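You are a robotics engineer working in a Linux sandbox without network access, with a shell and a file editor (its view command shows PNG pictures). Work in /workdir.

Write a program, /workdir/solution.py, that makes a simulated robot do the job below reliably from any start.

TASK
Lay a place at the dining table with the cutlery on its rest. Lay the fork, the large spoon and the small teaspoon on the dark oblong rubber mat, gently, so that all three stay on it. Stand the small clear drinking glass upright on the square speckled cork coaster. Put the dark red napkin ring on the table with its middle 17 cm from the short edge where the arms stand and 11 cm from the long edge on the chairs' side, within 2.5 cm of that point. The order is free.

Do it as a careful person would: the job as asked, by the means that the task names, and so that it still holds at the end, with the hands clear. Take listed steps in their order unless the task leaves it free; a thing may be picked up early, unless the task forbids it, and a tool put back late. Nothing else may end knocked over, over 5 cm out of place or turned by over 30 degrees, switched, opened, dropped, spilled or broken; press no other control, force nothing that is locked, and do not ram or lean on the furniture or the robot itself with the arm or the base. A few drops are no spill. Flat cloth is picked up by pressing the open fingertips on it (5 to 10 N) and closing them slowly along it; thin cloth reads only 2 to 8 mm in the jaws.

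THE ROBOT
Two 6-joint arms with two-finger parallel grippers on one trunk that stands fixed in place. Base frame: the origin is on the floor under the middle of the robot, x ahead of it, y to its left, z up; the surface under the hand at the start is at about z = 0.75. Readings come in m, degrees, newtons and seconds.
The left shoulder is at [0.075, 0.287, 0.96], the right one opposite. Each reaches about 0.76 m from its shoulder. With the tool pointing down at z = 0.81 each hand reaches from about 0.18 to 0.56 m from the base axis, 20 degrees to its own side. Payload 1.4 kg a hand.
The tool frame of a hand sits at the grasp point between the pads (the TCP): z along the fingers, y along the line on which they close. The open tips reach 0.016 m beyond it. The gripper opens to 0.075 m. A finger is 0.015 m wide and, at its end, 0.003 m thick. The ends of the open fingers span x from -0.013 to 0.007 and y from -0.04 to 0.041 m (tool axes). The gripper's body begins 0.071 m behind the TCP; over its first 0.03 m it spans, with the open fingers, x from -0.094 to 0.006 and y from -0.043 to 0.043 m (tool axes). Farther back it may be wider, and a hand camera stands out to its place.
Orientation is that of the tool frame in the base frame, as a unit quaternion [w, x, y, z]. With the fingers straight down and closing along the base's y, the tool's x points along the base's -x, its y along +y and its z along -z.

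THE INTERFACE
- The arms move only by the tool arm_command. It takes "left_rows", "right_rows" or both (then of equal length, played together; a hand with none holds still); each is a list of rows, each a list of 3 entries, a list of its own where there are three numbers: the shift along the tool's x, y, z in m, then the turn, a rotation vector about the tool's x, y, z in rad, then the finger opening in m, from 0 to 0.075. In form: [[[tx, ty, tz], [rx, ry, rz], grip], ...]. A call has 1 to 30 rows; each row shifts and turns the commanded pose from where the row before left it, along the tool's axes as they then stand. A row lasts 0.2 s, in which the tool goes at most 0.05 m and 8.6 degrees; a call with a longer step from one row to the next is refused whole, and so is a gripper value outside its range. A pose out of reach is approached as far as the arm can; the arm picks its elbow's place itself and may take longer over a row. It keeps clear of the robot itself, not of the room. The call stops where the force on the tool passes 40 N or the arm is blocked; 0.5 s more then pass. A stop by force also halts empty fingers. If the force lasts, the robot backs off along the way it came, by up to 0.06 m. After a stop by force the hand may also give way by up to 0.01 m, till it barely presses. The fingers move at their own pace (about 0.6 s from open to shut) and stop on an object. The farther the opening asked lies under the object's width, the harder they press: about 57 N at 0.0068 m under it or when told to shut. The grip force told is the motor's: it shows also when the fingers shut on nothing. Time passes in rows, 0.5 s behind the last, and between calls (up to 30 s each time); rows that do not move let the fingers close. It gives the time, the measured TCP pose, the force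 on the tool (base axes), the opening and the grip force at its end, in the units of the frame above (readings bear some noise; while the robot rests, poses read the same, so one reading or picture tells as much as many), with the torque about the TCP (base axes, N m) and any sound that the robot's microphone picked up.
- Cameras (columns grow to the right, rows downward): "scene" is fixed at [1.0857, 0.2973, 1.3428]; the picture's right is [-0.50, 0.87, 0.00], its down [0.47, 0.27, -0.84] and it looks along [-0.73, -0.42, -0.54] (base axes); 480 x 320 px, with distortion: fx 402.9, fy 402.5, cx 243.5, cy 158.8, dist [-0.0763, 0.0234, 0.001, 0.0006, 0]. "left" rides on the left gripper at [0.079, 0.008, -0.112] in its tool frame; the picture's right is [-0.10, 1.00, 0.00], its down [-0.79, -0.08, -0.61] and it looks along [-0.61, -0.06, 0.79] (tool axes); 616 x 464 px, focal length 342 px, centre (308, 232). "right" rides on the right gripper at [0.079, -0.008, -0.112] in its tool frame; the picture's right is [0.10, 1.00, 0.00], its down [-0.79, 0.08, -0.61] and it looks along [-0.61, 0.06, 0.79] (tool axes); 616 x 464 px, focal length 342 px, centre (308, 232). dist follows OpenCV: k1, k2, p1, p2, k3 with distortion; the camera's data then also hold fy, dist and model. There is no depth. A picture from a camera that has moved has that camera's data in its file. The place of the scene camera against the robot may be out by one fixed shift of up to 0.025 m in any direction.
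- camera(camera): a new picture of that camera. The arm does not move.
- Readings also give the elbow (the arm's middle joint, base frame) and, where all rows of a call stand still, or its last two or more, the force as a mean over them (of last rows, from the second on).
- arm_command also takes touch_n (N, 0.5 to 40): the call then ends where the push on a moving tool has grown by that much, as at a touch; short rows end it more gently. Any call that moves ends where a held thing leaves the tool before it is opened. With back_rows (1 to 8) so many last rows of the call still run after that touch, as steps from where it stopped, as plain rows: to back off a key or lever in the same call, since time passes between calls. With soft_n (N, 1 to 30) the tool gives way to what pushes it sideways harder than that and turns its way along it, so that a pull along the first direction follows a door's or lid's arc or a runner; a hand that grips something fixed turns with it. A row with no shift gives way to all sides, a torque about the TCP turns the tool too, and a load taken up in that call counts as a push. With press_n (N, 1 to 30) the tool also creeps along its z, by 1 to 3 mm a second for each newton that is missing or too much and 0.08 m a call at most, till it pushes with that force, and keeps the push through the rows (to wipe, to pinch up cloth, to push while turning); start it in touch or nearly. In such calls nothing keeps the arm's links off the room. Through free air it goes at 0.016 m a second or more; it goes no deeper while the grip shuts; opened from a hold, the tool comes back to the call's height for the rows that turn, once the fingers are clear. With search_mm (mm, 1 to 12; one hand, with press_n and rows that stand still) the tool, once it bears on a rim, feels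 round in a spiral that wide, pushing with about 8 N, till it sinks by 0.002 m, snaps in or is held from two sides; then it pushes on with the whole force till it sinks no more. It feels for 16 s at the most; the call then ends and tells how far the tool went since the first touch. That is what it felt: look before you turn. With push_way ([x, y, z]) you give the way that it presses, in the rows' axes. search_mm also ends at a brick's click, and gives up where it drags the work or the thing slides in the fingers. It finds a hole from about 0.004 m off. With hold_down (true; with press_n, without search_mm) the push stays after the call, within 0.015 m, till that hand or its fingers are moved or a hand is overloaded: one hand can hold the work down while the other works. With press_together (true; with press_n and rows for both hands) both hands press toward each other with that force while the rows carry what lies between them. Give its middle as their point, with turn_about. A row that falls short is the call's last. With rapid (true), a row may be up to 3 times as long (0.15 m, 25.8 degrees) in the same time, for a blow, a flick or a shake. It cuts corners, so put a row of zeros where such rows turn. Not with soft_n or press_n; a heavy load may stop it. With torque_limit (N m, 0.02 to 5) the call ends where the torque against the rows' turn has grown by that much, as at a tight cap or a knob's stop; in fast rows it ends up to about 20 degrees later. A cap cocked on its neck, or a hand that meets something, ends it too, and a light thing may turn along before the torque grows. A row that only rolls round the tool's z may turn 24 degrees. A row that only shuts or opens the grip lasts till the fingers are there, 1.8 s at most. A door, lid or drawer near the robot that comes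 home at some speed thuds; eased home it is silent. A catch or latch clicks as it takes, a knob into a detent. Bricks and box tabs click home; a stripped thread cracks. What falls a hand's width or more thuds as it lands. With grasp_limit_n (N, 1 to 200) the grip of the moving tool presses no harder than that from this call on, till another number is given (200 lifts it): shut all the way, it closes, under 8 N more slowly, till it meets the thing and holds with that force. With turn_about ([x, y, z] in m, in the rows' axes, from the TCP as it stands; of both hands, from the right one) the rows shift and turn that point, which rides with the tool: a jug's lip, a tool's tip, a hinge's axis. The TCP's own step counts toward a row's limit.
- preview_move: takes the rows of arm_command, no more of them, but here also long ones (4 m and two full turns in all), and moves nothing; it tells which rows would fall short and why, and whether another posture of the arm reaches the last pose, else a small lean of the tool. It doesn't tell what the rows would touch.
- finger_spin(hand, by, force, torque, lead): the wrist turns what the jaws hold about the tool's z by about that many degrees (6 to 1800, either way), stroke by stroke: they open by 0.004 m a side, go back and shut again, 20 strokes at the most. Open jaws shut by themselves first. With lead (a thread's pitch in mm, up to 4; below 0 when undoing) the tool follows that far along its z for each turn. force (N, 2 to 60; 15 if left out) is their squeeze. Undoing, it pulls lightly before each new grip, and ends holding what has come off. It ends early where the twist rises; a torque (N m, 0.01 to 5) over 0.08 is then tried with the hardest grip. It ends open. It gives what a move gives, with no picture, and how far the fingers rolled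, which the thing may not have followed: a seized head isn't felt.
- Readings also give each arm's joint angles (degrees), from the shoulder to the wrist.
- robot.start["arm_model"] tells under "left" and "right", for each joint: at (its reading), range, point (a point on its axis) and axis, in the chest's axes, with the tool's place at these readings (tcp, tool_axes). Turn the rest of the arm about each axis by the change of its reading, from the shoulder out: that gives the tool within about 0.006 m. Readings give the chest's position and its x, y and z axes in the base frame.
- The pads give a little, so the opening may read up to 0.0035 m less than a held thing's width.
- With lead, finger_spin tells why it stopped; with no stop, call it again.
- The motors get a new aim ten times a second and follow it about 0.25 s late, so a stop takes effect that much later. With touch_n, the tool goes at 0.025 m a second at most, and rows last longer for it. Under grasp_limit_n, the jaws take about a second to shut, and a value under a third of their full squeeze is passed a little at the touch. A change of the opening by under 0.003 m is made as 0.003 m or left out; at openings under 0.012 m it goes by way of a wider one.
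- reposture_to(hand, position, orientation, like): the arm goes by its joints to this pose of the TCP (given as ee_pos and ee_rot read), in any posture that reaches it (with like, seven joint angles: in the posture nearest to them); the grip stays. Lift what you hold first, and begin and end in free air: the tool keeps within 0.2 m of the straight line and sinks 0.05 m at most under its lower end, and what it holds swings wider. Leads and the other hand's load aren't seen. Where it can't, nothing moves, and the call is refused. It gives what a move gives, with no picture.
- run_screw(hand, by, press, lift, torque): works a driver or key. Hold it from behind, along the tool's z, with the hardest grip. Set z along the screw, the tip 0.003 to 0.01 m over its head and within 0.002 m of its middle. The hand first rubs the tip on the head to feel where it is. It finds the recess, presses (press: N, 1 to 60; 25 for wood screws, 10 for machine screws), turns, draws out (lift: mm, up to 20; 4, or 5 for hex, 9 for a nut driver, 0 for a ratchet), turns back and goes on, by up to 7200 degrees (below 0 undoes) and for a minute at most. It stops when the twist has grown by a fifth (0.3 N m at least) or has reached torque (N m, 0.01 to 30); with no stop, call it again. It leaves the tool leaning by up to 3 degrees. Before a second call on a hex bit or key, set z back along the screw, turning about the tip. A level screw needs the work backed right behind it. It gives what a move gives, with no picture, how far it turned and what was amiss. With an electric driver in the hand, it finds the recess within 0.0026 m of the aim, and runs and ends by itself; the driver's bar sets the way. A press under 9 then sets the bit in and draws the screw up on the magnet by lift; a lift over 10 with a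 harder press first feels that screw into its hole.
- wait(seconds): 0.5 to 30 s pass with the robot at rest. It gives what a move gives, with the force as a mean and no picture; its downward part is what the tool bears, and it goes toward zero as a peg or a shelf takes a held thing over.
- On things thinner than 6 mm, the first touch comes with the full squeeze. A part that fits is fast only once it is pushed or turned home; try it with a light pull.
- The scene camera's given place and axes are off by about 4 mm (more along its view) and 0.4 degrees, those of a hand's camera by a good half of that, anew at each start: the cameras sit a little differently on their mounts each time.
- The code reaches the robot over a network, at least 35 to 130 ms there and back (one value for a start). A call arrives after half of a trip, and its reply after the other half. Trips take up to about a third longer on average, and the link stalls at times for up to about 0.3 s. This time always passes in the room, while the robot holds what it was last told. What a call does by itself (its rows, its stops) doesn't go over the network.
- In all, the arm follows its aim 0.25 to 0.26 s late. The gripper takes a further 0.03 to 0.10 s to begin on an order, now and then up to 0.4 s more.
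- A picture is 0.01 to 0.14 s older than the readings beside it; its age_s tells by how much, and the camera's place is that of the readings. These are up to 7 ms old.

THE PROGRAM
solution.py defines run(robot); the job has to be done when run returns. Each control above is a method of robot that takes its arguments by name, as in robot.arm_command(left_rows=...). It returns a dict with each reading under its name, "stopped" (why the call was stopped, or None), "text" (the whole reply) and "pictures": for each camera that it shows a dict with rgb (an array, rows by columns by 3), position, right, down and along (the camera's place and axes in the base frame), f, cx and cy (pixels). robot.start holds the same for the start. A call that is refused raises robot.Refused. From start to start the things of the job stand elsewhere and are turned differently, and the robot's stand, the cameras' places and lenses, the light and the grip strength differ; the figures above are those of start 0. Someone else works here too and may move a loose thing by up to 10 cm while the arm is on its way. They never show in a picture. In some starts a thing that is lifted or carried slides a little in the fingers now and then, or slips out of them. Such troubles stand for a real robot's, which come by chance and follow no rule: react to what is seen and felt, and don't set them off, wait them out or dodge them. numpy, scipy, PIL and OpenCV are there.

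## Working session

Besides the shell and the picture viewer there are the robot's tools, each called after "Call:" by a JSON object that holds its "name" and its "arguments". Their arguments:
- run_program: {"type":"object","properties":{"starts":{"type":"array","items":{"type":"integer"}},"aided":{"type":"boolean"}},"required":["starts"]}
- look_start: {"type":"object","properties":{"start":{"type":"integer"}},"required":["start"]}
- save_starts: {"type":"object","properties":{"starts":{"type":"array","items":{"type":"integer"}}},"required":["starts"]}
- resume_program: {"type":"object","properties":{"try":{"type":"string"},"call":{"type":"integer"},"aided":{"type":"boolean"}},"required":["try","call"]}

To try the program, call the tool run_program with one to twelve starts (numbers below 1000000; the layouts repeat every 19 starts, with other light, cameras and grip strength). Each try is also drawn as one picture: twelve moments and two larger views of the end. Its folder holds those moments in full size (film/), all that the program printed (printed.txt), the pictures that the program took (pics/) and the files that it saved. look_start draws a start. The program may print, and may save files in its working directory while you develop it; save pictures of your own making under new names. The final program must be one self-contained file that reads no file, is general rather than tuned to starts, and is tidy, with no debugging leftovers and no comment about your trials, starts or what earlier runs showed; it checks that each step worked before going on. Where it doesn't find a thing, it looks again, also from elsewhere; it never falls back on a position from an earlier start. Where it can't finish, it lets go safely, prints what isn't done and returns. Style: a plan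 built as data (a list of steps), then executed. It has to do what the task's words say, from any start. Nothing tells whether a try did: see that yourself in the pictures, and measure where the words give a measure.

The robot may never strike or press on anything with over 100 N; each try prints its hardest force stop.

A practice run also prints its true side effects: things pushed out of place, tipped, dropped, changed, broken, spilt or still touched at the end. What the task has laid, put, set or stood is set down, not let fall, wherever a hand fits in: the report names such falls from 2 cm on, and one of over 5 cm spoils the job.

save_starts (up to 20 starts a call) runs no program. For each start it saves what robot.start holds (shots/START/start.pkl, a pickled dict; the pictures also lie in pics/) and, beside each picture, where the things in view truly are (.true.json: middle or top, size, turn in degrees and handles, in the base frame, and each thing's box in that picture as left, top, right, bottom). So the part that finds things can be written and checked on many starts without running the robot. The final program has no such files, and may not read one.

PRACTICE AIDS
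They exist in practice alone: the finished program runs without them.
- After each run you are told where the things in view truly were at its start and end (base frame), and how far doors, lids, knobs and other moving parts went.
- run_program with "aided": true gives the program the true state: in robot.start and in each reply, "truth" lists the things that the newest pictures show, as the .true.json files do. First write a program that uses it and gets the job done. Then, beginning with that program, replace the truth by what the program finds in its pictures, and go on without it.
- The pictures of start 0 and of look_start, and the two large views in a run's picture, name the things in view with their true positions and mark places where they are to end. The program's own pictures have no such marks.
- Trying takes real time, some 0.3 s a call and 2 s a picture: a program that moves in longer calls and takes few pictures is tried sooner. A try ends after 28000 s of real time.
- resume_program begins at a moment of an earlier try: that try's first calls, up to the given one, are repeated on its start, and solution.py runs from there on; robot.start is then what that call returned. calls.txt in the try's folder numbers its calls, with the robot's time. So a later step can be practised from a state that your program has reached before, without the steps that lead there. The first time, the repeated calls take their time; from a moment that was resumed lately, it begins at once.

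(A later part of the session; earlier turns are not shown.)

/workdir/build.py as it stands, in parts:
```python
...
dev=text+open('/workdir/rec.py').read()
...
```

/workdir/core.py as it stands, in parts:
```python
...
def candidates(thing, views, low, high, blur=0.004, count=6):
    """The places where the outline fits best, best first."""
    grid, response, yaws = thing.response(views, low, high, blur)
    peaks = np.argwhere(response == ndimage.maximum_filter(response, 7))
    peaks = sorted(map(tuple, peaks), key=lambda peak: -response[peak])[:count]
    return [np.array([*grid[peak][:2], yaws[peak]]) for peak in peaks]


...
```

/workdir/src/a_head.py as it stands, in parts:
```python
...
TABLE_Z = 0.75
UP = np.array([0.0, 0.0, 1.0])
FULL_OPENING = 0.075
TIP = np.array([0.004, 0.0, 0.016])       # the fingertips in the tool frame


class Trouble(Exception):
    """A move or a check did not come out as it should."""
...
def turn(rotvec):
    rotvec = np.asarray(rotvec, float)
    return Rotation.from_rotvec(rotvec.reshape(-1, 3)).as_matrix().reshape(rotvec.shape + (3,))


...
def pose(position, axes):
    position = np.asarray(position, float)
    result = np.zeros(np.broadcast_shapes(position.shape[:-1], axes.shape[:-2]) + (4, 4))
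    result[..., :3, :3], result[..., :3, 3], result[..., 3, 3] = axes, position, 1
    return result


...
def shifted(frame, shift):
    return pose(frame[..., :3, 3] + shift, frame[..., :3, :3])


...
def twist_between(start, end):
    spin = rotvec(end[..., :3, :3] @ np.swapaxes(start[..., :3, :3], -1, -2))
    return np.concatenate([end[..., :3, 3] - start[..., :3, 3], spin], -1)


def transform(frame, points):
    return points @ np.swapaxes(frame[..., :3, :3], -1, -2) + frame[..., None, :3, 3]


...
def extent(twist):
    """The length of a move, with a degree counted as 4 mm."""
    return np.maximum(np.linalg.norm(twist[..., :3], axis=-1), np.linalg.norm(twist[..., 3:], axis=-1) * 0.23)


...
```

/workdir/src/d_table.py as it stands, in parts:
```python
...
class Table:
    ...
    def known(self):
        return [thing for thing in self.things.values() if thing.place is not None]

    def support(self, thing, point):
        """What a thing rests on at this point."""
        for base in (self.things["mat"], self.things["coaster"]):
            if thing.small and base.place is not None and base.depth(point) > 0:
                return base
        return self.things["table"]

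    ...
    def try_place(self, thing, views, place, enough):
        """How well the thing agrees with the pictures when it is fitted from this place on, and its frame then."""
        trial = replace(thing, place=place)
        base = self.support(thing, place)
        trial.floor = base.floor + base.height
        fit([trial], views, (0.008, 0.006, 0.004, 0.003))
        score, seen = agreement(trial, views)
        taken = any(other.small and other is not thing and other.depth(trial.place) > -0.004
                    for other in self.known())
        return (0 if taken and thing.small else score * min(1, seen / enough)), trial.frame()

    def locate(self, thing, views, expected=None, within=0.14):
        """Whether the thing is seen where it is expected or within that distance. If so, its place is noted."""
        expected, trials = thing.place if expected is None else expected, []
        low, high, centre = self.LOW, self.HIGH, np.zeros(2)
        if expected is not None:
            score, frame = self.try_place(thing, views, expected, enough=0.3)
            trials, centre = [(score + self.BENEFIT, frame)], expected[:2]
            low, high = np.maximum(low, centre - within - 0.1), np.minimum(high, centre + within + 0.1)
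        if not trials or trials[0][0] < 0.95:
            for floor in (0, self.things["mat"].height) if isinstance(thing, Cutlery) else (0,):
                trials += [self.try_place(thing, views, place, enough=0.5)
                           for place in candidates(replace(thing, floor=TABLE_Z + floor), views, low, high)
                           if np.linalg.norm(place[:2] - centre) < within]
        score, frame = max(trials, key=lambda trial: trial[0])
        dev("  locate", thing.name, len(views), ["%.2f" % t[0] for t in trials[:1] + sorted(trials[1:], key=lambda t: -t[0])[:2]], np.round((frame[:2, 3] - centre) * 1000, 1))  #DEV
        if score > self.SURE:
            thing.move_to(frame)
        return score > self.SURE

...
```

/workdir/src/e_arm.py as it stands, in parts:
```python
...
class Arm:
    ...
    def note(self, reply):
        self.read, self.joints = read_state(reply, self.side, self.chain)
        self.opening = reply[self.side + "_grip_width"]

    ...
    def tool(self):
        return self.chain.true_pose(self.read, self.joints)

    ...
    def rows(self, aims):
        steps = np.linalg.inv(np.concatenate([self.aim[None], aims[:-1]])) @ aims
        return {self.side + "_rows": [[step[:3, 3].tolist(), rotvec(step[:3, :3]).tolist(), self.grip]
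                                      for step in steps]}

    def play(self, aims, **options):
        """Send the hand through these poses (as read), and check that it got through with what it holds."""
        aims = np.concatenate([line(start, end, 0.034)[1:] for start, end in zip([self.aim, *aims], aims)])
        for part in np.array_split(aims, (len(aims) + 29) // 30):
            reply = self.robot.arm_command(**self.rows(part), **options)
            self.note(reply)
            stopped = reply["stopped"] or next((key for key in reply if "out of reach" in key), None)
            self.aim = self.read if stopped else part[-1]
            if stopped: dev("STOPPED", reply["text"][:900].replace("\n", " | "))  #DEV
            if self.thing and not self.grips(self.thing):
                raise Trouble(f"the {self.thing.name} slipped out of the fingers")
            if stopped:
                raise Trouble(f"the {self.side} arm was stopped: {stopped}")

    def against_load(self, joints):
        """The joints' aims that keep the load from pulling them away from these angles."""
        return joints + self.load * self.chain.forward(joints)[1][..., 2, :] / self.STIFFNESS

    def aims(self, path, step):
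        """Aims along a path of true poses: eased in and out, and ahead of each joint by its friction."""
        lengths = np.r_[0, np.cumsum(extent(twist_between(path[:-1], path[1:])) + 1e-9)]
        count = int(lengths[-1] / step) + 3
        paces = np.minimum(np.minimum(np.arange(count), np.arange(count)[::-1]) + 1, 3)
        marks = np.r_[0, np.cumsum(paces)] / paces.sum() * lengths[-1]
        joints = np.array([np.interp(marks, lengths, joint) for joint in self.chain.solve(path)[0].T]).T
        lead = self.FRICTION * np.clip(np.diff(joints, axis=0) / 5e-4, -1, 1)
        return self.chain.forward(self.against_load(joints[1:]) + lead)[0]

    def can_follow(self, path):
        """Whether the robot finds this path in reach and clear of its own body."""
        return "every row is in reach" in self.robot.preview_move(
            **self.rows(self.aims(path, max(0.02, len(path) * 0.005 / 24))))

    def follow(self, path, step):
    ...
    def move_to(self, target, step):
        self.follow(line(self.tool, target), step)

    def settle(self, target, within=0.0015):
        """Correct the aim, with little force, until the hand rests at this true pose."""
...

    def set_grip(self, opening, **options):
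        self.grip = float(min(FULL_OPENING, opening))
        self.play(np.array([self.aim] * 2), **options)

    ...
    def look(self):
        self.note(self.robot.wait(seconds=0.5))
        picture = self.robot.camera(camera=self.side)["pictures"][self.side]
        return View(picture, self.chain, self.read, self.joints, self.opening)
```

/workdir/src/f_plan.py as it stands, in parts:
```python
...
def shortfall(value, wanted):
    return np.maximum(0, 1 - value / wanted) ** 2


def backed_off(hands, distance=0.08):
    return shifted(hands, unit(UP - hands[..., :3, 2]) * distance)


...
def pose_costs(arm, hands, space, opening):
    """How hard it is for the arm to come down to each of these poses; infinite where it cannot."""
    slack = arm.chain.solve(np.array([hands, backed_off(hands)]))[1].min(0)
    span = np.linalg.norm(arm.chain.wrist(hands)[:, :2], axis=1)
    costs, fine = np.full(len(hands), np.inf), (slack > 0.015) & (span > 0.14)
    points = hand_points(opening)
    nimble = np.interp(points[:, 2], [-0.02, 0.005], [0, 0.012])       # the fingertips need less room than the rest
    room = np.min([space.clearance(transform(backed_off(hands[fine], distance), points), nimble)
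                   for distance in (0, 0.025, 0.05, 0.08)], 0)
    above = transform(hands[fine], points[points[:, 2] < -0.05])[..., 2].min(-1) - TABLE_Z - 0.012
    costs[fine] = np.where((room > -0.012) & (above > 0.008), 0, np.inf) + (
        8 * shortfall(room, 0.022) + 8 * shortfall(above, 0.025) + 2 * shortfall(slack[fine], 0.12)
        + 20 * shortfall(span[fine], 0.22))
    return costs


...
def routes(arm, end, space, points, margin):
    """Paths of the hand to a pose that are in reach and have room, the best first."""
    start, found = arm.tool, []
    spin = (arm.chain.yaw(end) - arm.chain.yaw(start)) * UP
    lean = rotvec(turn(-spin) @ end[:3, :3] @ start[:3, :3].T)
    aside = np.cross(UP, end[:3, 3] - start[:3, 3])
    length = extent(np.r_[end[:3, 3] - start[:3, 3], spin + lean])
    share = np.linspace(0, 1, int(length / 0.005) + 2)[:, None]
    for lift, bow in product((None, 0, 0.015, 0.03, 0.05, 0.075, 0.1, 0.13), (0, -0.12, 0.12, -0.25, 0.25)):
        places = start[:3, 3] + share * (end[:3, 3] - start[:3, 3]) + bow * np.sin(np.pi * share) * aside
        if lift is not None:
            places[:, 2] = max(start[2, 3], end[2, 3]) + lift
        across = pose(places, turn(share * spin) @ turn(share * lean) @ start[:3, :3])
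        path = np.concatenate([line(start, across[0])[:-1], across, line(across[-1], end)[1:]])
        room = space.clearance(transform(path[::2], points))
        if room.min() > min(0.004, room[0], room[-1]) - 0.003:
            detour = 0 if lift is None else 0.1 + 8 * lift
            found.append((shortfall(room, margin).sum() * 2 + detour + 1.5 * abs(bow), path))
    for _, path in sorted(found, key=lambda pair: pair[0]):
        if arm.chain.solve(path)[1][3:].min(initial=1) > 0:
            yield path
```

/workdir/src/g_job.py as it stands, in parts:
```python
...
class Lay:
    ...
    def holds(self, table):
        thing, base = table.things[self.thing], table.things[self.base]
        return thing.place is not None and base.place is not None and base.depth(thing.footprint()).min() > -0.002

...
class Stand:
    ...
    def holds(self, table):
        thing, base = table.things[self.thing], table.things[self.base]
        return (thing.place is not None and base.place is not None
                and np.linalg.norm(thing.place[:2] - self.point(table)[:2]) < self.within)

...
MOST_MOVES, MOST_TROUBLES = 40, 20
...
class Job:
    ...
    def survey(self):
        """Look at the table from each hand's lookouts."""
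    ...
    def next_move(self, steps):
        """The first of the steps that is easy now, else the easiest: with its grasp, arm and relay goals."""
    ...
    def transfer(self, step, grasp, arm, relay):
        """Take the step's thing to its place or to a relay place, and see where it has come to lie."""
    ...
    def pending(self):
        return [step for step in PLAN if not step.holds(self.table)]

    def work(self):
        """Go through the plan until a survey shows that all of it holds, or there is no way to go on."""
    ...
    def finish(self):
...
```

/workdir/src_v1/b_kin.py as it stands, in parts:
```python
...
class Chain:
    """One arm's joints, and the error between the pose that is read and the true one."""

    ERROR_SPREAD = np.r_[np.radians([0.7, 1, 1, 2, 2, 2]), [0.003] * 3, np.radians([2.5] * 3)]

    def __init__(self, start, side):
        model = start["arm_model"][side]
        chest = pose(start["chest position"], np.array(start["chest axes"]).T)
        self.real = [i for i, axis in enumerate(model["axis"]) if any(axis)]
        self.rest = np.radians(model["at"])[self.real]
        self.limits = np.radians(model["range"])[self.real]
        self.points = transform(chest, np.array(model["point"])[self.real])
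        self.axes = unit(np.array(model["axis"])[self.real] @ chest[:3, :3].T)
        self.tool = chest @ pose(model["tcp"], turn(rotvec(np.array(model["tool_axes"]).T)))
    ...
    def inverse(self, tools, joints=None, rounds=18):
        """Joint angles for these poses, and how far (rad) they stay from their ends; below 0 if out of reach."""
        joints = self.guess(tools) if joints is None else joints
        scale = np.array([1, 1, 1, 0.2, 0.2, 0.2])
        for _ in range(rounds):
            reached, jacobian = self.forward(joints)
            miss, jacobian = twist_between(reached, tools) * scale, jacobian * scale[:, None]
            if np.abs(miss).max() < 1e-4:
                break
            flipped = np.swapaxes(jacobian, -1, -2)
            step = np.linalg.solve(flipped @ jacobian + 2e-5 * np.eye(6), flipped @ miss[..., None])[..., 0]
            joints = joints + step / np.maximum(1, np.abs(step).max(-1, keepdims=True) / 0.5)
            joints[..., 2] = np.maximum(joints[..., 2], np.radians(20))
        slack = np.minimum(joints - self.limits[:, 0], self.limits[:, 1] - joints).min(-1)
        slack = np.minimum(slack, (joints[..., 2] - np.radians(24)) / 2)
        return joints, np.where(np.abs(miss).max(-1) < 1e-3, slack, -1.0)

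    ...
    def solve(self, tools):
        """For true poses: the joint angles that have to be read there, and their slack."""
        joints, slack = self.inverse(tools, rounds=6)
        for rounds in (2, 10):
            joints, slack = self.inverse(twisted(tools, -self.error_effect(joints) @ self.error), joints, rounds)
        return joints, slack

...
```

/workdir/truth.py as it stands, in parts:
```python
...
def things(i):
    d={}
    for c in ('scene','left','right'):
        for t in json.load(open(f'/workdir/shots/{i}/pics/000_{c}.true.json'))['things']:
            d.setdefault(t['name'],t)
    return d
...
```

```bash
cd /workdir && cat src/g_job.py
```

```text
# ---------------------------------------------------------------- the steps of the job

@dataclass
class Lay:
    """Lay a piece of cutlery along a base, if possible at spot: toward its own head, and to the base's left."""

    thing: str
    base: str
    spot: tuple

    def __str__(self):
        return f"the {self.thing} on the {self.base}"

    def holds(self, table):
        thing, base = table.things[self.thing], table.things[self.base]
        return thing.place is not None and base.place is not None and base.depth(thing.footprint()).min() > -0.002

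    def goals(self, table):
        """The roomiest place on the base for each way round."""
        thing, base = table.things[self.thing], table.things[self.base]
        others = [other for other in table.known() if other.small and other is not thing
                  and base.depth(other.footprint()).max() > -0.02]
        spots = ground_grid((-0.05, -0.04), (0.051, 0.041), 0.002, base.height)[::2].reshape(-1, 3)
        goals = []
        for way in (1, -1):
            frames = base.frame() @ pose(spots, turn(np.arccos(way) * UP))
            points = transform(frames, np.vstack([thing.points[::4, :2], thing.corners[::3]]) @ np.eye(2, 3))
            room = np.min([base.depth(points) - 0.002] + [-other.depth(points) for other in others], 0).min(-1)
            astray = np.abs(spots[:, :2] * [way, np.sign(np.cos(base.place[2]))] - self.spot) @ [0.02, 0.7]
            best = np.argmax(np.minimum(room, 0.009) - astray - (room < 0.002) * (0.1 - 20 * room))
            goals += [frames[best]] * bool(room[best] > -0.004)
        return np.array(goals)


@dataclass
class Stand:
    """Stand a round thing on a base, at spot in the base's own axes."""

    thing: str
    base: str
    spot: tuple
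    within: float

    def __str__(self):
        return f"the {self.thing} at its place on the {self.base}"

    def point(self, table):
        base = table.things[self.base]
        return transform(base.frame(), np.array([[*self.spot, base.height]]))[0]

    def holds(self, table):
        thing, base = table.things[self.thing], table.things[self.base]
        return (thing.place is not None and base.place is not None
                and np.linalg.norm(thing.place[:2] - self.point(table)[:2]) < self.within)

    def goals(self, table):
        """The nearest free place, at any yaw."""
        thing = table.things[self.thing]
        shifts = np.vstack([[0, 0, 0], 0.7 * self.within * heading(np.arange(8) * np.pi / 4)])
        points = self.point(table) + shifts
        room = Space(table, (thing, table.things[self.base])).clearance(points[:, None]) - thing.width / 2
        best = np.argmax(np.minimum(room, 0.008))
        return pose(points[best], turn(np.outer(np.radians(np.arange(0, 360, 10)), UP)))[:36 * (room[best] > 0.002)]


PLAN = [
    Lay("spoon", "mat", spot=(0.018, -0.028)),
    Lay("fork", "mat", spot=(-0.022, 0.002)),
    Lay("teaspoon", "mat", spot=(0.0, 0.032)),
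    Stand("ring", "table", spot=(0.17, 0.11), within=0.014),
    Stand("glass", "coaster", spot=(0.0, 0.0), within=0.013),
]

# Where each hand looks from (x, y, z, yaw, tilt). The last place is also where it waits.
SURVEY = {
    "left": [(0.25, 0.13, 0.99, -10, 0), (0.43, 0.10, 0.94, -10, 25), (0.54, 0.16, 0.93, -75, 25),
             (0.57, 0.23, 0.93, -45, 25), (0.48, 0.28, 0.93, -30, 12), (0.34, 0.24, 0.93, -45, 25),
             (0.27, 0.29, 0.98, -10, 0)],
    "right": [(0.25, -0.16, 1.00, 0, 0), (0.34, -0.02, 0.93, 45, 20), (0.46, 0.03, 0.93, 10, 25),
              (0.36, -0.04, 0.93, -30, 25), (0.42, -0.20, 0.95, 15, 10), (0.24, -0.29, 0.98, 10, 0)],
}


# How the lookouts change from one survey to the next, so that what was not found is looked for from elsewhere.
VARIATIONS = [(0, 0, 0, 0, 0), (0.015, -0.025, 0.01, 14, 4), (-0.02, 0.025, 0.015, -14, 6)]
MOST_MOVES, MOST_TROUBLES = 40, 20


def lookout(x, y, z, yaw, tilt):
    return pose([x, y, z], hand_axes(np.radians(yaw), np.radians(tilt)))


class Job:
    """Carries out the steps with both arms."""

    def __init__(self, robot):
        self.arms = [Arm(robot, side) for side in SURVEY]
        self.table = Table()
        self.variations = cycle(VARIATIONS)
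        self.troubles = (Trouble, robot.Refused)

    # -- moving

    def way(self, arm, end):
        """A path for the hand and what it holds to a pose, clear of everything; None if there is none."""
        points = hand_points(max(arm.grip, arm.opening))
        if arm.thing:
            outline = transform(np.linalg.inv(arm.thing.frame()), arm.thing.footprint())
            points = np.vstack([points, transform(arm.hold, outline)])
        paths = routes(arm, end, Space(self.table, (arm.thing,)), points, 0.018 if arm.thing else 0.035)
        return next((path for path in islice(paths, 6) if arm.can_follow(path)), None)

    def travel(self, arm, end):
        path = self.way(arm, end)
        if path is None:
            dev("preview", arm.robot.log[-1][2]["text"][:300])  #DEV
            raise Trouble(f"no free way was found for the {arm.side} arm")
        dev("travel", arm.side, len(path), "top %.3f" % path[:, 2, 3].max())  #DEV
        arm.follow(path, 0.018 if arm.thing else 0.026)

    def park(self, arm):
        rest = lookout(*SURVEY[arm.side][-1])
        if extent(twist_between(arm.tool, rest)) > 0.04:
            self.travel(arm, rest)

    def make_way(self, arm):
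        for other in self.arms:
            if other is not arm:
                self.park(other)

    # -- looking

    def survey(self):
        """Look at the table from each hand's lookouts."""
        views_by_arm, variation = [], next(self.variations)
        for arm in self.arms:
            self.make_way(arm)
            views_by_arm.append([])
            for place in SURVEY[arm.side]:
                path = self.way(arm, lookout(*np.add(place, variation)))
                if path is not None:
                    arm.grip = 0.004 if arm.tool[2, 3] > TABLE_Z + 0.13 else arm.grip
                    arm.follow(path, 0.026)
                    views_by_arm[-1].append(arm.look())
        if not all(views_by_arm):
            raise Trouble("a hand cannot get to its lookouts")
        self.table.survey(views_by_arm)
        dev("survey", [len(v) for v in views_by_arm], {t.name: np.round(t.place[:2] * 1000).astype(int).tolist() for t in self.table.known()})  #DEV

    def find(self, thing, arm, view=None):
        """Look for a thing from where the hand is, then with the other hand's camera. Returns how far it has moved."""
        before = thing.frame()
        riders = [other for other in self.table.known() if self.table.support(other, other.place) is thing]
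        if not (self.table.locate(thing, [view or arm.look()])
                or self.table.locate(thing, [other.look() for other in self.arms if other is not arm])):
            raise Trouble(f"the {thing.name} is not to be seen where it was")
        for rider in riders:
            rider.move_to(thing.frame() @ np.linalg.inv(before) @ rider.frame())
        return extent(twist_between(before, thing.frame()))

    # -- choosing

    def relay_goals(self, thing):
        """A free place on the table within easy reach of both arms."""
        points = ground_grid((0.26, -0.2), (0.5, 0.2), 0.01, TABLE_Z).reshape(-1, 3)
        room = np.minimum(Space(self.table, (thing,)).clearance(points[:, None]),
                          self.table.things["table"].depth(points)) - thing.size / 2
        spans = np.max([np.linalg.norm(points[:, :2] - arm.chain.points[0, :2], axis=1) for arm in self.arms], 0)
        best = np.argmin(spans + 0.3 * shortfall(room, 0.03) + (room < 0.004))
        return pose(points[best], turn(np.outer(np.radians(np.arange(0, 360, 10)), UP)))

    def choose(self, step):
        """The easiest way to go on with a step: its cost, the grasp, the arm, and the goals if it is a relay."""
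        thing, goals = self.table.things[step.thing], step.goals(self.table)
        options = [(*best_transfer(arm, self.table, thing, goals)[:2], arm, None) for arm in self.arms]
        if len(goals) and min(option[0] for option in options) > 6:
            relay = self.relay_goals(thing)
            if np.linalg.norm(relay[0, :2, 3] - thing.place[:2]) > 0.04:
                for arm in self.arms:
                    cost, grasp, _ = best_transfer(arm, self.table, thing, relay)
                    options.append((cost + 4, grasp, arm, relay))
        dev("choose", step.thing, ["%.1f" % o[0] for o in options])  #DEV
        return min(options, key=lambda option: option[0])

    def next_move(self, steps):
        """The first of the steps that is easy now, else the easiest: with its grasp, arm and relay goals."""
        best = np.inf, None
        for step in steps:
            if best[0] > 4 and all(self.table.things[name].place is not None for name in (step.thing, step.base)):
                cost, *move = self.choose(step)
                best = (cost, (step, *move)) if cost < best[0] else best
        return best[1]

    # -- taking and setting down

    def take(self, arm, thing, grasp):
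        """Come down to the thing with an eye on it, grip it and lift it a little."""
        flat, relative = isinstance(thing, Cutlery), np.linalg.inv(thing.frame()) @ grasp
        self.make_way(arm)
        arm.grip = min(FULL_OPENING, thing.width + thing.play)
        self.travel(arm, backed_off(grasp))
        for distance in (0.014,) if flat else (0.025 + thing.height / 3, 0.018):
            if self.find(thing, arm) > 0.012:
                raise Trouble(f"the {thing.name} has been moved")
            arm.move_to(backed_off(thing.frame() @ relative, distance), 0.016)
            arm.settle(backed_off(thing.frame() @ relative, distance))
            dev("near", state(arm, backed_off(thing.frame() @ relative, distance)))  #DEV
        if self.find(thing, arm) > 0.008:
            raise Trouble(f"the {thing.name} has been moved")
        grasp = thing.frame() @ relative
        arm.move_to(shifted(grasp, -0.004 * flat * UP), 0.005)
        if not flat:
            arm.settle(grasp, 0.002)
        dev("down", state(arm, grasp))  #DEV
        arm.set_grip(0, grasp_limit_n=thing.squeeze)
        dev("shut", state(arm, grasp))  #DEV
        if not arm.grips(thing):
            raise Trouble(f"the {thing.name} was not gripped")
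        arm.thing, arm.hold, arm.load = thing, np.linalg.inv(arm.tool) @ thing.frame(), thing.weight
        arm.move_to(shifted(arm.tool, 0.028 * UP), 0.008)
        dev("lifted", state(arm, grasp))  #DEV
        arm.look()  #DEV

    def carry(self, arm, goals):
        """Bring the held thing over one of the goals. Returns the hand's pose that sets it down there."""
        grasp = arm.thing.frame() @ np.linalg.inv(arm.hold)
        cost, _, end = best_transfer(arm, self.table, arm.thing, goals, grasp[None])
        if not np.isfinite(cost):
            raise Trouble(f"the {arm.thing.name} cannot be set down at its place")
        self.travel(arm, shifted(end, 0.022 * UP))
        return end

    def deliver(self, arm, step):
        """Carry the held thing to its place on the base, wherever that is on arrival."""
        base = self.table.things[step.base]
        for _ in range(3):
            end, before = self.carry(arm, step.goals(self.table)), base.frame()
            if not base.closed or self.find(base, arm) < 0.01:
                return base.frame() @ np.linalg.inv(before) @ end
        raise Trouble(f"the {base.name} does not stay where it is")

    def set_down(self, arm, end):
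        near = shifted(end, 0.01 * UP)
        arm.move_to(near, 0.008)
        arm.settle(near, 0.002)
        dev("near", state(arm, near))  #DEV
        arm.load = 0.0
        arm.move_to(shifted(end, -0.002 * UP), 0.004)
        dev("down", state(arm, end))  #DEV
        self.let_go(arm)

    def let_go(self, arm):
        """Open the hand, note where its thing is left, and back away."""
        thing, arm.thing, arm.load = arm.thing, None, 0.0
        if thing:
            thing.move_to(arm.tool @ arm.hold)
            base = self.table.support(thing, thing.place)
            thing.floor = base.floor + base.height
        if thing or 0.005 < arm.opening and not arm.grip:
            arm.set_grip(max(arm.opening, thing.width if thing else 0) + 0.012)
        arm.withdraw(0.1 + (thing.height / 2 if thing else 0))

    def transfer(self, step, grasp, arm, relay):
        """Take the step's thing to its place or to a relay place, and see where it has come to lie."""
        thing, base = self.table.things[step.thing], self.table.things[step.base]
        dev("==", step.thing, arm.side, "relay" if relay is not None else "", "yaw %.0f" % np.degrees(arm.chain.yaw(grasp)), "tilt %.0f" % np.degrees(np.arccos(-grasp[2, 2])))  #DEV
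        try:
            self.take(arm, thing, grasp)
            self.set_down(arm, self.deliver(arm, step) if relay is None else self.carry(arm, relay))
        except self.troubles as trouble:
            print(f"Trying again: {trouble}.")
            dev("!!", trouble)  #DEV
            arm.failed.append(grasp)
            self.free_hand(arm)
        else:
            view = arm.look()
            if base.closed and relay is None:
                self.find(base, arm, view)
            self.find(thing, arm, view)
            return
        self.find(thing, arm)

    def free_hand(self, arm):
        """After a trouble: if the hand still holds a thing, set it down at a free place or else right below."""
        if arm.thing and arm.grips(arm.thing):
            try:
                return self.set_down(arm, self.carry(arm, self.relay_goals(arm.thing)))
            except self.troubles:
                if arm.thing and arm.grips(arm.thing):
                    frame = arm.tool @ arm.hold
                    base = self.table.support(arm.thing, frame[:3, 3])
                    arm.move_to(shifted(arm.tool, (base.floor + base.height - frame[2, 3]) * UP), 0.004)
        self.let_go(arm)

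    # -- the whole job

    def pending(self):
        return [step for step in PLAN if not step.holds(self.table)]

    def work(self):
        """Go through the plan until a survey shows that all of it holds, or there is no way to go on."""
        surveyed, idle = False, 0
        for _ in range(MOST_MOVES):
            try:
                move = self.next_move(self.pending()) if surveyed is not None else None
                if move:
                    surveyed, idle = False, 0
                    self.transfer(*move)
                elif surveyed and not self.pending() or idle > 3:
                    return
                else:
                    idle += 1
                    self.survey()
                    surveyed = True
            except self.troubles as trouble:
                print(f"Looking round again: {trouble}.")
                dev("!!!", trouble)  #DEV
                surveyed = None

    def finish(self):
        for arm in self.arms:
            for action in (self.free_hand, self.park):
                with suppress(*self.troubles):
                    action(arm)
        for step in self.pending():
            print(f"Not done: {step}.")


def run(robot):
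    robot = Recorder(robot)  #DEV
    job = Job(robot)
    try:  #DEV
        job.work()  #DEV
        job.finish()  #DEV
    finally:  #DEV
        robot.save()  #DEV
    return  #DEV
    job.work()
    job.finish()
```

```bash
cd /workdir && cat build.py rec.py dev.py leads.py pics.py t25.py x_sync.py; ls runs; ls shots
```

```text
import glob,sys
mode=sys.argv[1] if len(sys.argv)>1 else 'core'
text=''.join(open(f).read() for f in sorted(glob.glob('/workdir/src/*.py')))
dev=text+open('/workdir/rec.py').read()
open('/workdir/core.py','w').write(dev)
if mode=='dev': open('/workdir/solution.py','w').write(dev+''.join(open(f).read() for f in sys.argv[2:]))
if mode=='final': open('/workdir/solution.py','w').write(''.join(l for l in text.splitlines(True) if '#DEV' not in l))


import pickle
class Recorder:
    def __init__(s,robot): s.r=robot; s.start=robot.start; s.Refused=robot.Refused; s.log=[]
    def __getattr__(s,name):
        def call(**k):
            try: r=getattr(s.r,name)(**k)
            except s.Refused as e: s.log.append((name,k,str(e))); raise
            s.log.append((name,k,r)); return r
        return call
    def save(s): pickle.dump((s.start,s.log),open('rec.pkl','wb')); open('dev.txt','w').write('\n'.join(DEVLOG)+'\n')
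DEVLOG=[]
def dev(*a): DEVLOG.append(' '.join(map(str,a)))
def state(arm,target):
    t=twist_between(target,arm.tool);r=next(x[2] for x in arm.robot.log[::-1] if not isinstance(x[2],str) and 'left_ee_pos' in x[2])
    return 'd%s r%s F%s w%.1f'%(np.round(t[:3]*1000,1).tolist(),np.round(np.degrees(t[3:]),1).tolist(),np.round(r[arm.side+'_ft_force']).astype(int).tolist(),arm.opening*1000)
import pickle,time,sys,re,glob
import core as C
from core import *
from mont import *
from truth import things as true_things
np.set_printoptions(precision=1,suppress=True,linewidth=170)
NAMES={'mat':'drip mat','coaster':'coaster','spoon':'table spoon','fork':'table fork','teaspoon':'teaspoon','ring':'napkin ring','glass':'juice glass'}
def truth(n):
    d=true_things(n%19);o={k:np.array([*d[v]['centre'][:2],np.radians(d[v]['yaw'])]) for k,v in NAMES.items()}
    o['table']=np.array([o['mat'][0]-.17,o['mat'][1]-.29,0]);o['mat'][2]=0
    return o
def load(run,chains=None):
    start,log=pickle.load(open(f'/workdir/runs/{run}/rec.pkl','rb'));ch=chains or {s:Chain(start,s) for s in ('left','right')};views=[];last=start
    for i,(name,k,r) in enumerate(log):
        if isinstance(r,str): continue
        if 'left_ee_pos' in r: last=r
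        if name=='camera' and k['camera']!='scene':
            s=k['camera'];v=View(r['pictures'][s],ch[s],*read_state(last,s,ch[s]),last[s+'_grip_width']);v.rgb=r['pictures'][s]['rgb'];v.side=s;v.call=i;views.append(v)
    return start,ch,views,int(re.search(r'start(\d+)',run).group(1))
def draw(v,ths):
    im=v.rgb.copy()
    for t in ths:
        if t.place is None: continue
        for u in v.project(t.outline(v.eye)[0])[0]:
            if abs(u).max()<2000: cv2.circle(im,(int(u[0]*16),int(u[1]*16)),10,(0,255,0),-1,cv2.LINE_AA,4)
    return im
def report(tb,n,views=None):
    tr=truth(n);out=[];ref=(tb.things['mat'].place-tr['mat'])[:2]
    for name,t in tb.things.items():
        if name not in tr: continue
        if t.place is None: out.append(name+' NONE');continue
        d=t.place-tr[name];d[2]=wrap(d[2],np.pi/2 if name=='coaster' else 2*np.pi)*(name not in('ring','glass'))
        if name!='mat': d[:2]-=ref
        out.append('%s(%.0f %.0f %.0f)%s'%(name[:3],*(d*[1000,1000,57]),'%.2f'%agreement(t,views)[0] if views else ''))
    return ' '.join(out)
def map_pic(tb,h=None):
    h=tb.clutter if h is None else h
    im=cv2.applyColorMap(np.uint8(np.clip(h/0.12,0,1)*255),cv2.COLORMAP_TURBO)[...,::-1];im=cv2.resize(im,None,fx=2,fy=2,interpolation=0).copy()
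    for t in tb.known(): cv2.polylines(im,[np.int32(((t.footprint()[:,:2]-tb.LOW)/tb.CELL*2+1)[:,::-1])],True,(255,255,255))
    return im
def calibrated(run):
    start,ch,views,n=load(run);tb=Table();e,w,p=pickle.load(open(f'/workdir/runs/{run}/cal.pkl','rb'))
    for s in e: ch[s].error=e[s]
    for v,x in zip(views,w): v.wobble=x;v.update()
    for k in p: tb.things[k].place=p[k]
    return tb,views,n
import os
def surveyed(run):
    """table after the survey (cached), all views"""
    f=f'/workdir/runs/{run}/cal.pkl'
    if not os.path.exists(f):
        start,ch,views,n=load(run);tb=Table();sv=views[:13];tb.survey([[v for v in sv if v.side==s] for s in ('left','right')])
        pickle.dump(({s:c.error for s,c in ch.items()},[v.wobble for v in sv],{k:t.place for k,t in tb.things.items()}),open(f,'wb'))
    tb,views,n=calibrated(run)
    for v in views: v.update()
    return tb,views,n
def show_edges(v,t,reach=0.004):
    im=v.rgb.copy();e=find_edges(t,v,reach);P=v.project(e['points'])[0]
    for p,nn,m,s,seen in zip(P,e['normals'],e['miss'],e['strength'],e['seen']):
        if seen:
            cv2.circle(im,tuple(np.int32(p*16)),16,(0,0,255),-1,cv2.LINE_AA,4);cv2.circle(im,tuple(np.int32((p+nn*m)*16)),16,(int(255*(1-s)),int(255*s),0),-1,cv2.LINE_AA,4)
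    return im
from dev import *
# leads.py RUN FIRSTCALL LASTCALL
run=sys.argv[1];start,log=pickle.load(open(f'runs/{run}/rec.pkl','rb'));A,B=int(sys.argv[2]),int(sys.argv[3])
ch={s:Chain(start,s) for s in('left','right')};aim={s:read_state(start,s,ch[s])[0] for s in ch}
for i,(name,k,r) in enumerate(log):
    if isinstance(r,str): continue
    if name!='arm_command':
        if A<=i<=B and name=='preview_move': print(i,'preview',r['text'][:200].replace('\n',' | '))
        continue
    s='left' if 'left_rows' in k else 'right'
    for row in k[s+'_rows']: aim[s]=aim[s]@pose(row[0],turn(row[1]))
    rd,j=read_state(r,s,ch[s])
    if A<=i<=B:
        a,b=ch[s].inverse(np.array([aim[s],rd]))[0];J=ch[s].forward(b)[1]
        print(i,'t%.0f'%r['t'],s[0],len(k[s+'_rows']),'w%.1f'%(r[s+'_grip_width']*1000),np.round(rd[:3,3]*1000).astype(int).tolist(),'aim',np.round((aim[s][:3,3]-rd[:3,3])*1000).astype(int).tolist(),'lead',np.round(np.degrees(a-b),1).tolist(),'q',np.round(np.degrees(j)).astype(int).tolist(),'F',np.round(r[s+'_ft_force']).astype(int).tolist(),r.get('heard',''),(r['stopped'] or '')[:70])
    if r['stopped']: aim[s]=rd
from dev import *
# pics.py RUN FIRST [LAST] [scale] [cols]
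run=sys.argv[1];start,ch,views,n=load(run);a=int(sys.argv[2]);b=int(sys.argv[3]) if len(sys.argv)>3 else 999
vs=views[a:b];mont([v.rgb for v in vs],int(sys.argv[5]) if len(sys.argv)>5 else 4,'v/a.png',float(sys.argv[4]) if len(sys.argv)>4 else 0.7,[f'{a+i} c{v.call}' for i,v in enumerate(vs)])
from dev import *
import os
for run in sys.argv[1:]:
    if os.path.exists(f'runs/{run}/cal.pkl'): os.remove(f'runs/{run}/cal.pkl')
    DEVLOG.clear();t0=time.time();tb,views,n=surveyed(run);print(run,report(tb,n,views[:13]),round(time.time()-t0));print('\n'.join(DEVLOG))


def run(robot):
    robot = Recorder(robot)
    st = pickle.loads(START)
    arm = Arm.__new__(Arm); arm.robot, arm.side, arm.chain = robot, 'left', Chain(st, 'left')
    arm.thing = None; arm.load = 0.0; arm.grip = 0.004
    arm.note(robot.wait(seconds=0.5)); arm.aim = np.array(AIM)
    home = pose([0.45, 0.2, 0.86], hand_axes(np.radians(-10), np.radians(10)))
    def res(p): t = twist_between(p, arm.tool); return np.round(np.r_[t[:3] * 1000, np.degrees(t[3:])], 1).tolist()
    arm.move_to(home, 0.026); print('home', res(home))
    for sync in (False, True, True):
        try:
            arm.play(shifted(home, -0.16 * UP)[None], touch_n=12)
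        except Trouble as e: print(e, res(home))
        if sync:
            last = robot.log[-1][2]; t0 = last['t']
            try:
                r = robot.reposture_to(hand='left', position=last['left_ee_pos'], orientation=last['left_ee_rot'], like=last['left_joint angles'])
                arm.note(r); print('synced', r['t'] - t0, r['stopped'], res(home), r['text'][-200:].replace('\n', '|'))
            except robot.Refused as e: print('refused', e)
        arm.move_to(home, 0.026); print('home', res(home))
    robot.save()
002_start0
003_start0
003_start6
004_start8
005_start21
005_start26
005_start31
005_start33
005_start34
005_start36
005_start51
006_start19
006_start20
006_start22
006_start45
006_start50
006_start52
007_start19
008_start19
009_start19
010_start20
010_start21
010_start22
010_start26
011_start20
011_start21
011_start22
011_start26
012_start22
013_start22
014_start22
015_start22
016_start22
017_start22
0
1
10
11
12
13
14
15
16
17
18
19
2
3
4
5
6
7
8
9
```

```bash
cd /workdir && cat runs/011_start21/printed.txt | head -30; grep -v "locate .* 13 " runs/011_start21/dev.txt | cut -c1-220 | head -120; cat truth.py
```

```text
travel right 35 top 0.980
survey [7, 6] {'table': [242, -263], 'mat': [420, 22], 'coaster': [301, 146], 'pill box': [487, 419], 'fork': [399, -77], 'spoon': [398, -137], 'teaspoon': [453, 121], 'ring': [473, 274], 'glass': [645, 42]}
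choose spoon ['0.9', '0.0']
== spoon right  yaw -1 tilt 0
travel right 55 top 0.982
  locate spoon 1 ['1.14'] [-1.3  2.1]
near d[1.1, -0.6, 0.4] r[-0.1, -0.2, 0.1] F[-1, 0, 3] w33.7
  locate spoon 1 ['1.14'] [-0.5 -0.2]
down d[0.6, -0.5, -0.1] r[-0.1, -0.1, 0.2] F[0, 0, 5] w33.3
shut d[1.0, -0.6, -0.0] r[-0.1, -0.1, 0.0] F[2, 1, 4] w11.5
lifted d[-0.2, -1.9, 24.2] r[-0.5, 0.2, 0.1] F[0, 0, -2] w11.5
travel right 30 top 0.800
  locate mat 1 ['1.11'] [-5.3  2.1]
near d[0.6, -0.6, -1.3] r[-0.1, -0.0, 0.2] F[0, 1, 0] w11.5
down d[1.3, -1.0, 0.5] r[0.0, -0.1, 0.0] F[2, 1, 3] w11.5
  locate mat 1 ['1.12'] [ 4.7 -0.5]
  locate spoon 1 ['1.14'] [-4.   0.5]
choose fork ['0.9', '0.9']
== fork right  yaw -1 tilt 8
travel right 18 top 0.849
  locate fork 1 ['1.14'] [ 1.2 -0.3]
near d[0.3, 1.2, -0.7] r[-0.0, -0.0, 0.3] F[0, 0, 1] w34.4
  locate fork 1 ['1.15'] [-1.9 -0. ]
down d[0.1, 0.6, -0.2] r[0.2, -0.3, 0.0] F[-1, 0, 3] w34.4
shut d[0.3, 0.2, -0.3] r[-0.0, -0.4, -0.1] F[1, 1, 4] w11.5
lifted d[-1.7, -0.7, 23.3] r[-0.4, 0.2, 0.0] F[2, 0, -2] w11.5
travel right 28 top 0.801
  locate mat 1 ['1.09'] [-2.3  0.7]
near d[0.6, 0.4, -1.1] r[0.0, 0.1, 0.0] F[1, 0, 2] w11.5
down d[1.2, 0.4, 0.5] r[0.1, -0.1, 0.0] F[4, 3, 5] w11.5
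  locate mat 1 ['1.12'] [ 3.3 -0.1]
  locate fork 1 ['1.13'] [-2.1  0.8]
choose teaspoon ['3.2', '4.9']
== teaspoon left  yaw -1 tilt 0
travel right 82 top 0.980
travel left 58 top 0.978
  locate teaspoon 1 ['1.15'] [-1.5 -1.8]
near d[0.1, 0.2, 0.7] r[0.1, 0.1, -0.1] F[0, 0, 2] w32.6
  locate teaspoon 1 ['1.15'] [ 0.6 -0.1]
down d[1.1, -0.3, 0.5] r[0.0, -0.4, -0.1] F[1, -1, 3] w32.6
shut d[1.0, -0.1, 0.5] r[-0.1, -0.3, 0.0] F[0, 0, 4] w9.6
lifted d[-0.3, 0.5, 23.0] r[0.2, 0.4, -0.1] F[0, 0, -2] w9.6
travel left 23 top 0.801
  locate mat 1 ['1.15'] [-3.7 -5.3]
near d[0.0, 0.7, -1.7] r[0.1, -0.0, 0.0] F[4, -2, 1] w9.6
down d[-0.1, 0.6, 1.0] r[-0.1, -0.1, 0.1] F[-1, 1, 5] w9.6
  locate mat 1 ['1.15'] [0.6 1.1]
  locate teaspoon 1 ['1.13'] [0.  0.4]
choose ring ['0.5', 'inf']
== ring left  yaw -70 tilt 28
travel left 63 top 0.850
  locate ring 1 ['1.15'] [-1.   3.2]
near d[0.5, 0.8, 1.0] r[0.1, -0.3, -0.1] F[1, 1, 3] w65.9
  locate ring 1 ['1.15'] [-0.4 -1.3]
near d[0.8, 0.6, -0.1] r[0.2, -0.0, 0.0] F[3, 0, -2] w65.9
  locate ring 1 ['1.11'] [0.4 1.2]
down d[-1.4, 0.1, -0.2] r[-0.1, 0.2, -0.1] F[0, 0, 3] w65.9
shut d[-1.3, -1.0, -1.3] r[-0.0, -0.0, -0.2] F[-1, 1, 2] w43.7
lifted d[-2.7, -0.5, 23.7] r[-0.1, 0.6, -0.1] F[1, 0, -2] w43.7
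travel left 97 top 0.811
near d[2.3, -1.1, 2.5] r[-0.4, -0.3, 0.1] F[-6, 7, -1] w43.7
down d[1.3, -2.4, 5.8] r[-0.5, -0.6, -0.2] F[-4, 5, 1] w43.7
  locate ring 1 ['1.11'] [ 4.2 -5.5]
choose glass ['1.2', '2.5']
== glass left  yaw -40 tilt 42
travel left 63 top 0.884
  locate glass 1 ['0.99'] [ 2.2 -2.3]
near d[1.1, 0.1, 0.2] r[-0.3, -0.2, 0.1] F[-2, 1, 2] w74.7
  locate glass 1 ['0.92', '0.77', '0.31'] [-2.5 -1.3]
near d[1.1, 1.2, 2.0] r[-0.1, -0.0, -0.3] F[-10, 3, -2] w74.7
  locate glass 1 ['0.89', '0.74', '0.45'] [ 3.3 -0.1]
down d[0.6, -0.7, -1.5] r[-0.1, -0.4, -0.1] F[8, -2, 0] w74.7
shut d[0.3, -1.2, 2.4] r[0.0, -0.3, -0.0] F[2, -1, 0] w56.6
lifted d[-1.2, -0.2, 20.3] r[0.2, 0.3, -0.1] F[-4, 1, -3] w56.6
travel left 77 top 0.840
  locate coaster 1 ['0.97'] [-1.8 -1.8]
near d[0.0, 0.2, 0.0] r[0.1, 0.1, -0.4] F[0, 2, 1] w56.6
down d[-0.4, 0.7, -1.9] r[0.1, -0.0, 0.1] F[0, 1, 4] w56.6
  locate coaster 1 ['0.94', '0.36'] [0.3 1. ]
  locate glass 1 ['0.89', '0.72', '0.31'] [-2.9  3.8]
travel left 15 top 0.989
survey [7, 6] {'table': [241, -265], 'mat': [410, 21], 'coaster': [301, 145], 'pill box': [486, 418], 'fork': [432, 25], 'spoon': [390, -5], 'teaspoon': [367, 52], 'ring': [418, -160], 'glass': [297, 148]}
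travel right 15 top 0.992
import json,pickle,numpy as np
def things(i):
    d={}
    for c in ('scene','left','right'):
        for t in json.load(open(f'/workdir/shots/{i}/pics/000_{c}.true.json'))['things']:
            d.setdefault(t['name'],t)
    return d
def start(i): return pickle.load(open(f'/workdir/shots/{i}/start.pkl','rb'))
```

```bash
cd /workdir && rm -rf src_v2 && cp -r src src_v2 && python3 - <<'E'
import re
def sub(f,a,b):
    s=open(f).read(); assert s.count(a)==1,(f,a,s.count(a)); open(f,'w').write(s.replace(a,b))
K='src/b_kin.py';A='src/e_arm.py';P='src/f_plan.py';J='src/g_job.py';T='src/d_table.py'
sub(K,'''[0.003] * 3, np.radians([2.5] * 3)]
''','''[0.003] * 3, np.radians([2.5] * 3)]
    LEAST_BEND = np.radians(38)         # with a straighter elbow the arm follows its aim badly
''')
sub(K,'(joints[..., 2] - np.radians(24)) / 2)','0.4 * (joints[..., 2] - self.LEAST_BEND))')
sub(A,'''            stopped = reply["stopped"] or next((key for key in reply if "out of reach" in key), None)
            self.aim = self.read if stopped else part[-1]
            if stopped: dev("STOPPED", reply["text"][:900].replace("\\n", " | "))  #DEV
''','''            self.aim = part[-1]
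            stopped = reply["stopped"] or next((key for key in reply if "out of reach" in key), None)
            if stopped:
                dev("STOPPED", len(self.robot.log), reply["text"][-500:].replace("\\n", " | "))  #DEV
                self.come_to_rest()
''')
sub(A,'''    def against_load(self, joints):''','''    def come_to_rest(self):
        """After a stop the robot's aim is not known: set it to where the hand is."""
        reply = self.robot.wait(seconds=1.0)
        with suppress(self.robot.Refused):
            reply = self.robot.reposture_to(hand=self.side, position=reply[self.side + "_ee_pos"],
                                            orientation=reply[self.side + "_ee_rot"],
                                            like=reply[self.side + "_joint angles"])
        self.note(reply)
        self.aim = self.read

    def against_load(self, joints):''')
sub(A,'''        lengths = np.r_[0, np.cumsum(extent(twist_between(path[:-1], path[1:])) + 1e-9)]
''','''        joints, slack = self.chain.solve(path)
        if slack.min() < -0.1:
            raise Trouble(f"the {self.side} arm does not reach that far")
        steps = np.maximum(extent(twist_between(path[:-1], path[1:])), 0.2 * np.abs(np.diff(joints[:, 2])))
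        lengths = np.r_[0, np.cumsum(steps + 1e-9)]
''')
sub(A,'for joint in self.chain.solve(path)[0].T]).T','for joint in joints.T]).T')
sub(A,'''        return "every row is in reach" in self.robot.preview_move(
            **self.rows(self.aims(path, max(0.02, len(path) * 0.005 / 24))))
''','''        aims = self.aims(path, 0.01)
        aims = aims[np.unique(np.linspace(0, len(aims) - 1, 28).astype(int))]
        return "every row is in reach" in self.robot.preview_move(**self.rows(aims))
''')
sub(A,'''    def set_grip(self''','''    def touch_down(self, target):
        """Lower the hand to this pose and on, until what lies below holds it up."""
        for depth in (0.005, 0.009, 0.013):
            self.move_to(shifted(target, -depth * UP), 0.005)
            if self.tool[2, 3] > target[2, 3] - depth + 0.003:
                return

    def set_grip(self''')
sub(P,'np.array([hands, backed_off(hands)]))[1]','np.array([hands, backed_off(hands), shifted(hands, LIFT * UP)]))[1]')
sub(P,'+ 2 * shortfall(slack[fine], 0.12)','+ 4 * shortfall(slack[fine], 0.12)')
sub(P,'''        if arm.chain.solve(path)[1][3:].min(initial=1) > 0:
''','''        slack = arm.chain.solve(path)[1]
        if slack.min() > np.clip(slack[0] - 0.005, -0.09, 0):
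''')
sub('src/a_head.py','''FULL_OPENING = 0.075
''','''FULL_OPENING = 0.075
LIFT = 0.028                              # how far a thing is lifted before it is carried off
''')
sub(J,'''        arm.move_to(shifted(grasp, -0.004 * flat * UP), 0.005)
        if not flat:
            arm.settle(grasp, 0.002)
''','''        if flat:
            arm.touch_down(grasp)
        else:
            arm.move_to(grasp, 0.005)
            arm.settle(grasp, 0.002)
''')
sub(J,'0.028 * UP','LIFT * UP')
sub(J,'''        arm.look()  #DEV
''','')
sub(J,'''        goals = []
        for way in (1, -1):
            frames = base.frame() @ pose(spots, turn(np.arccos(way) * UP))
            points = transform(frames, np.vstack([thing.points[::4, :2], thing.corners[::3]]) @ np.eye(2, 3))
            room = np.min([base.depth(points) - 0.002] + [-other.depth(points) for other in others], 0).min(-1)
''','''        outline = np.vstack([thing.points[::4, :2], thing.corners[::3]]) @ np.eye(2, 3)
        longer, goals = outline + np.sign(outline) * [0.007, 0, 0], []
        for way in (1, -1):
            frames = base.frame() @ pose(spots, turn(np.arccos(way) * UP))
            room = np.min([base.depth(transform(frames, longer)) - 0.002]
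                          + [-other.depth(transform(frames, outline)) for other in others], 0).min(-1)
''')
sub(J,'np.minimum(room, 0.009) - astray','np.minimum(room, 0.007) - astray')
sub(J,'MOST_MOVES, MOST_TROUBLES = 40, 20','MOST_SURVEYS, MOST_MOVES = 8, 12      # in all, and between two surveys')
s=open(J).read();a=s.index('    def work(self):');b=s.index('    def finish(self):')
s=s[:a]+'''    def work(self):
        """Survey the table and go through the plan, again and again, until a survey shows that all of it holds."""
        for _ in range(MOST_SURVEYS):
            try:
                self.survey()
                if not self.pending():
                    return
                for move in islice(iter(self.next_move, None), MOST_MOVES):
                    self.transfer(*move)
            except self.troubles as trouble:
                print(f"Looking round again: {trouble}.")
                dev("!!!", len(self.arms[0].robot.log), trouble)  #DEV

'''+s[b:]
s=s.replace('def next_move(self, steps):','def next_move(self):').replace('''        """The first of the steps that is easy now, else the easiest: with its grasp, arm and relay goals."""
        best = np.inf, None
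        for step in steps:''','''        """The first pending step that is easy now, else the easiest: with its grasp, arm and relay goals."""
        best = np.inf, None
        for step in self.pending():''').replace('dev("!!", trouble)','dev("!!", len(arm.robot.log), trouble)')
open(J,'w').write(s)
sub(T,'''        taken = any(other.small and other is not thing and other.depth(trial.place) > -0.004
                    for other in self.known())
        return (0 if taken and thing.small else score * min(1, seen / enough)), trial.frame()
''','''        return score * min(1, seen / enough) * self.has_room(thing, trial.place), trial.frame()

    def has_room(self, thing, point):
        """Whether a thing can have its middle here: on the table, and not inside another thing."""
        base = self.support(thing, point)
        others = [other for other in self.known()
                  if other.closed and other not in (thing, base) and (thing.small or not other.small)]
        return not thing.closed or ((base.place is None or base.depth(point) > -0.005)
                                    and all(other.depth(point) < -0.004 for other in others))
''')
sub(T,'''            for floor in (0, self.things["mat"].height) if isinstance(thing, Cutlery) else (0,):
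                trials += [self.try_place(thing, views, place, enough=0.5)
                           for place in candidates(replace(thing, floor=TABLE_Z + floor), views, low, high)
                           if np.linalg.norm(place[:2] - centre) < within]
        score, frame = max(trials, key=lambda trial: trial[0])
''','''            for floor in (0, self.things["mat"].height) if isinstance(thing, Cutlery) else (0,):
                for place in candidates(replace(thing, floor=TABLE_Z + floor), views, low, high):
                    if np.linalg.norm(place[:2] - centre) < within:
                        score, frame = self.try_place(thing, views, place, enough=0.5)
                        trials.append((score * (len(views) > 1 or score > self.SURE + self.BENEFIT), frame))
        score, frame = max(trials, key=lambda trial: trial[0])
''')
E
python3 build.py dev && cat t20.py && ls t2*.py && head -30 t21.py t22.py t23.py | cut -c1-200
```

```text
from dev import *
class FakeRobot:
    def __init__(s,start): s.start=start
for run in sorted(glob.glob('runs/006*')):
    tb,views,n=calibrated(run[5:]);start,_=pickle.load(open(run+'/rec.pkl','rb'));by=[[v for v in views if v.side==s] for s in ('left','right')]
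    print(n,'pill',tb.search(tb.things['pill box'],views));tb.map_clutter(by)
    job=Job(FakeRobot(start));job.table=tb
    for a,b in zip(job.arms,by): a.chain=b[0].chain
    C.dev=lambda *a:None
    for it in range(7):
        pending=[s for s in PLAN if not s.holds(tb)];t0=time.time()
        if not pending: break
        options=[]
        for step in pending:
            options.append((*job.choose(step),step))
            if options[-1][0]<4: break
        cost,grasp,arm,relay,step=min(options,key=lambda o:o[0]);th=tb.things[step.thing]
        if not np.isfinite(cost): print('stuck');break
        c,_,end=best_transfer(arm,tb,th,step.goals(tb) if relay is None else relay,grasp[None])
        placed=end@np.linalg.inv(grasp)@th.frame();th.place,th.floor=np.r_[placed[:2,3],np.arctan2(placed[1,0],placed[0,0])],placed[2,3]
        print('  ',step.thing,arm.side,'relay' if relay is not None else '','cost %.1f (%.1f) yaw %.0f->%.0f tilt %.0f roll %.0f'%(cost,c,np.degrees(arm.chain.yaw(grasp)),np.degrees(arm.chain.yaw(end)),np.degrees(np.arcsin(-grasp[2,0])),np.degrees(grasp[2,1])),np.round((th.place[:2]-tb.things['mat'].place[:2])*1000),'%.1fs'%(time.time()-t0))
t2.py
t20.py
t21.py
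t22.py
t23.py
t24.py
t25.py
t26.py
t27.py
==> t21.py <==
from dev import *
ims=[];lab=[]
for s in (20,21,22,26):
    start,ch,views,n=load(f'010_start{s}')
    for v in views[-2:]: ims.append(v.rgb);lab.append(f'{s} c{v.call}')
mont(ims,4,'v/a.png',0.7,lab)

==> t22.py <==
from dev import *
tb,views,n=surveyed('010_start20')
print(report(tb,n,views[:13]))
for s in {v.chain for v in views}: print(np.degrees(s.error[:6]),s.error[6:9]*1000,np.degrees(s.error[9:]))
t=tb.things['teaspoon']
print('survey',t.place*[1000,1000,57])
for v in views[-2:]:
    sc,tr=tb.try_place(t,[v],t.place,0.3);print(sc,tr.place*[1000,1000,57],v.tool[:3,3]*1000, transform(v.tool,TIP[None])*1000)
start,log=pickle.load(open('runs/010_start20/rec.pkl','rb'))
for i,(name,k,r) in list(enumerate(log))[-12:]:
    if name=='arm_command': print(i,len(k['left_rows']),np.array(r['left_ee_pos'])*1000,r['left_ft_force'],r['left_grip_width'],r['left_finger_force'],r['stopped'],r['text'][:100].replace('\n',' '))
im=draw(views[-1],[tr]);cv2.imwrite('v/a.png',cv2.resize(im,None,fx=1.6,fy=1.6)[...,::-1])

==> t23.py <==
from dev import *
tb,views,n=surveyed('010_start20')
tr=truth(n);ref=(tb.things['mat'].place-tr['mat']);t=tb.things['coaster']
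p=tr['coaster']+ref+[0.003,-0.003,0]
sv=views[:13]
print(tb.try_place(t,sv,p)[0],p, [np.round(c*1000) for c in candidates(t,sv,tb.LOW,tb.HIGH)])
sc,t2=tb.try_place(t,sv,p);print(t2.place)
ims=[];lab=[]
for v in sv:
    a=agreement(t2,[v])
    if a[1]>0.3: ims.append(show_edges(v,t2));lab.append('%.2f'%a[0])
mont(ims,4,'v/a.png',0.7,lab)
```

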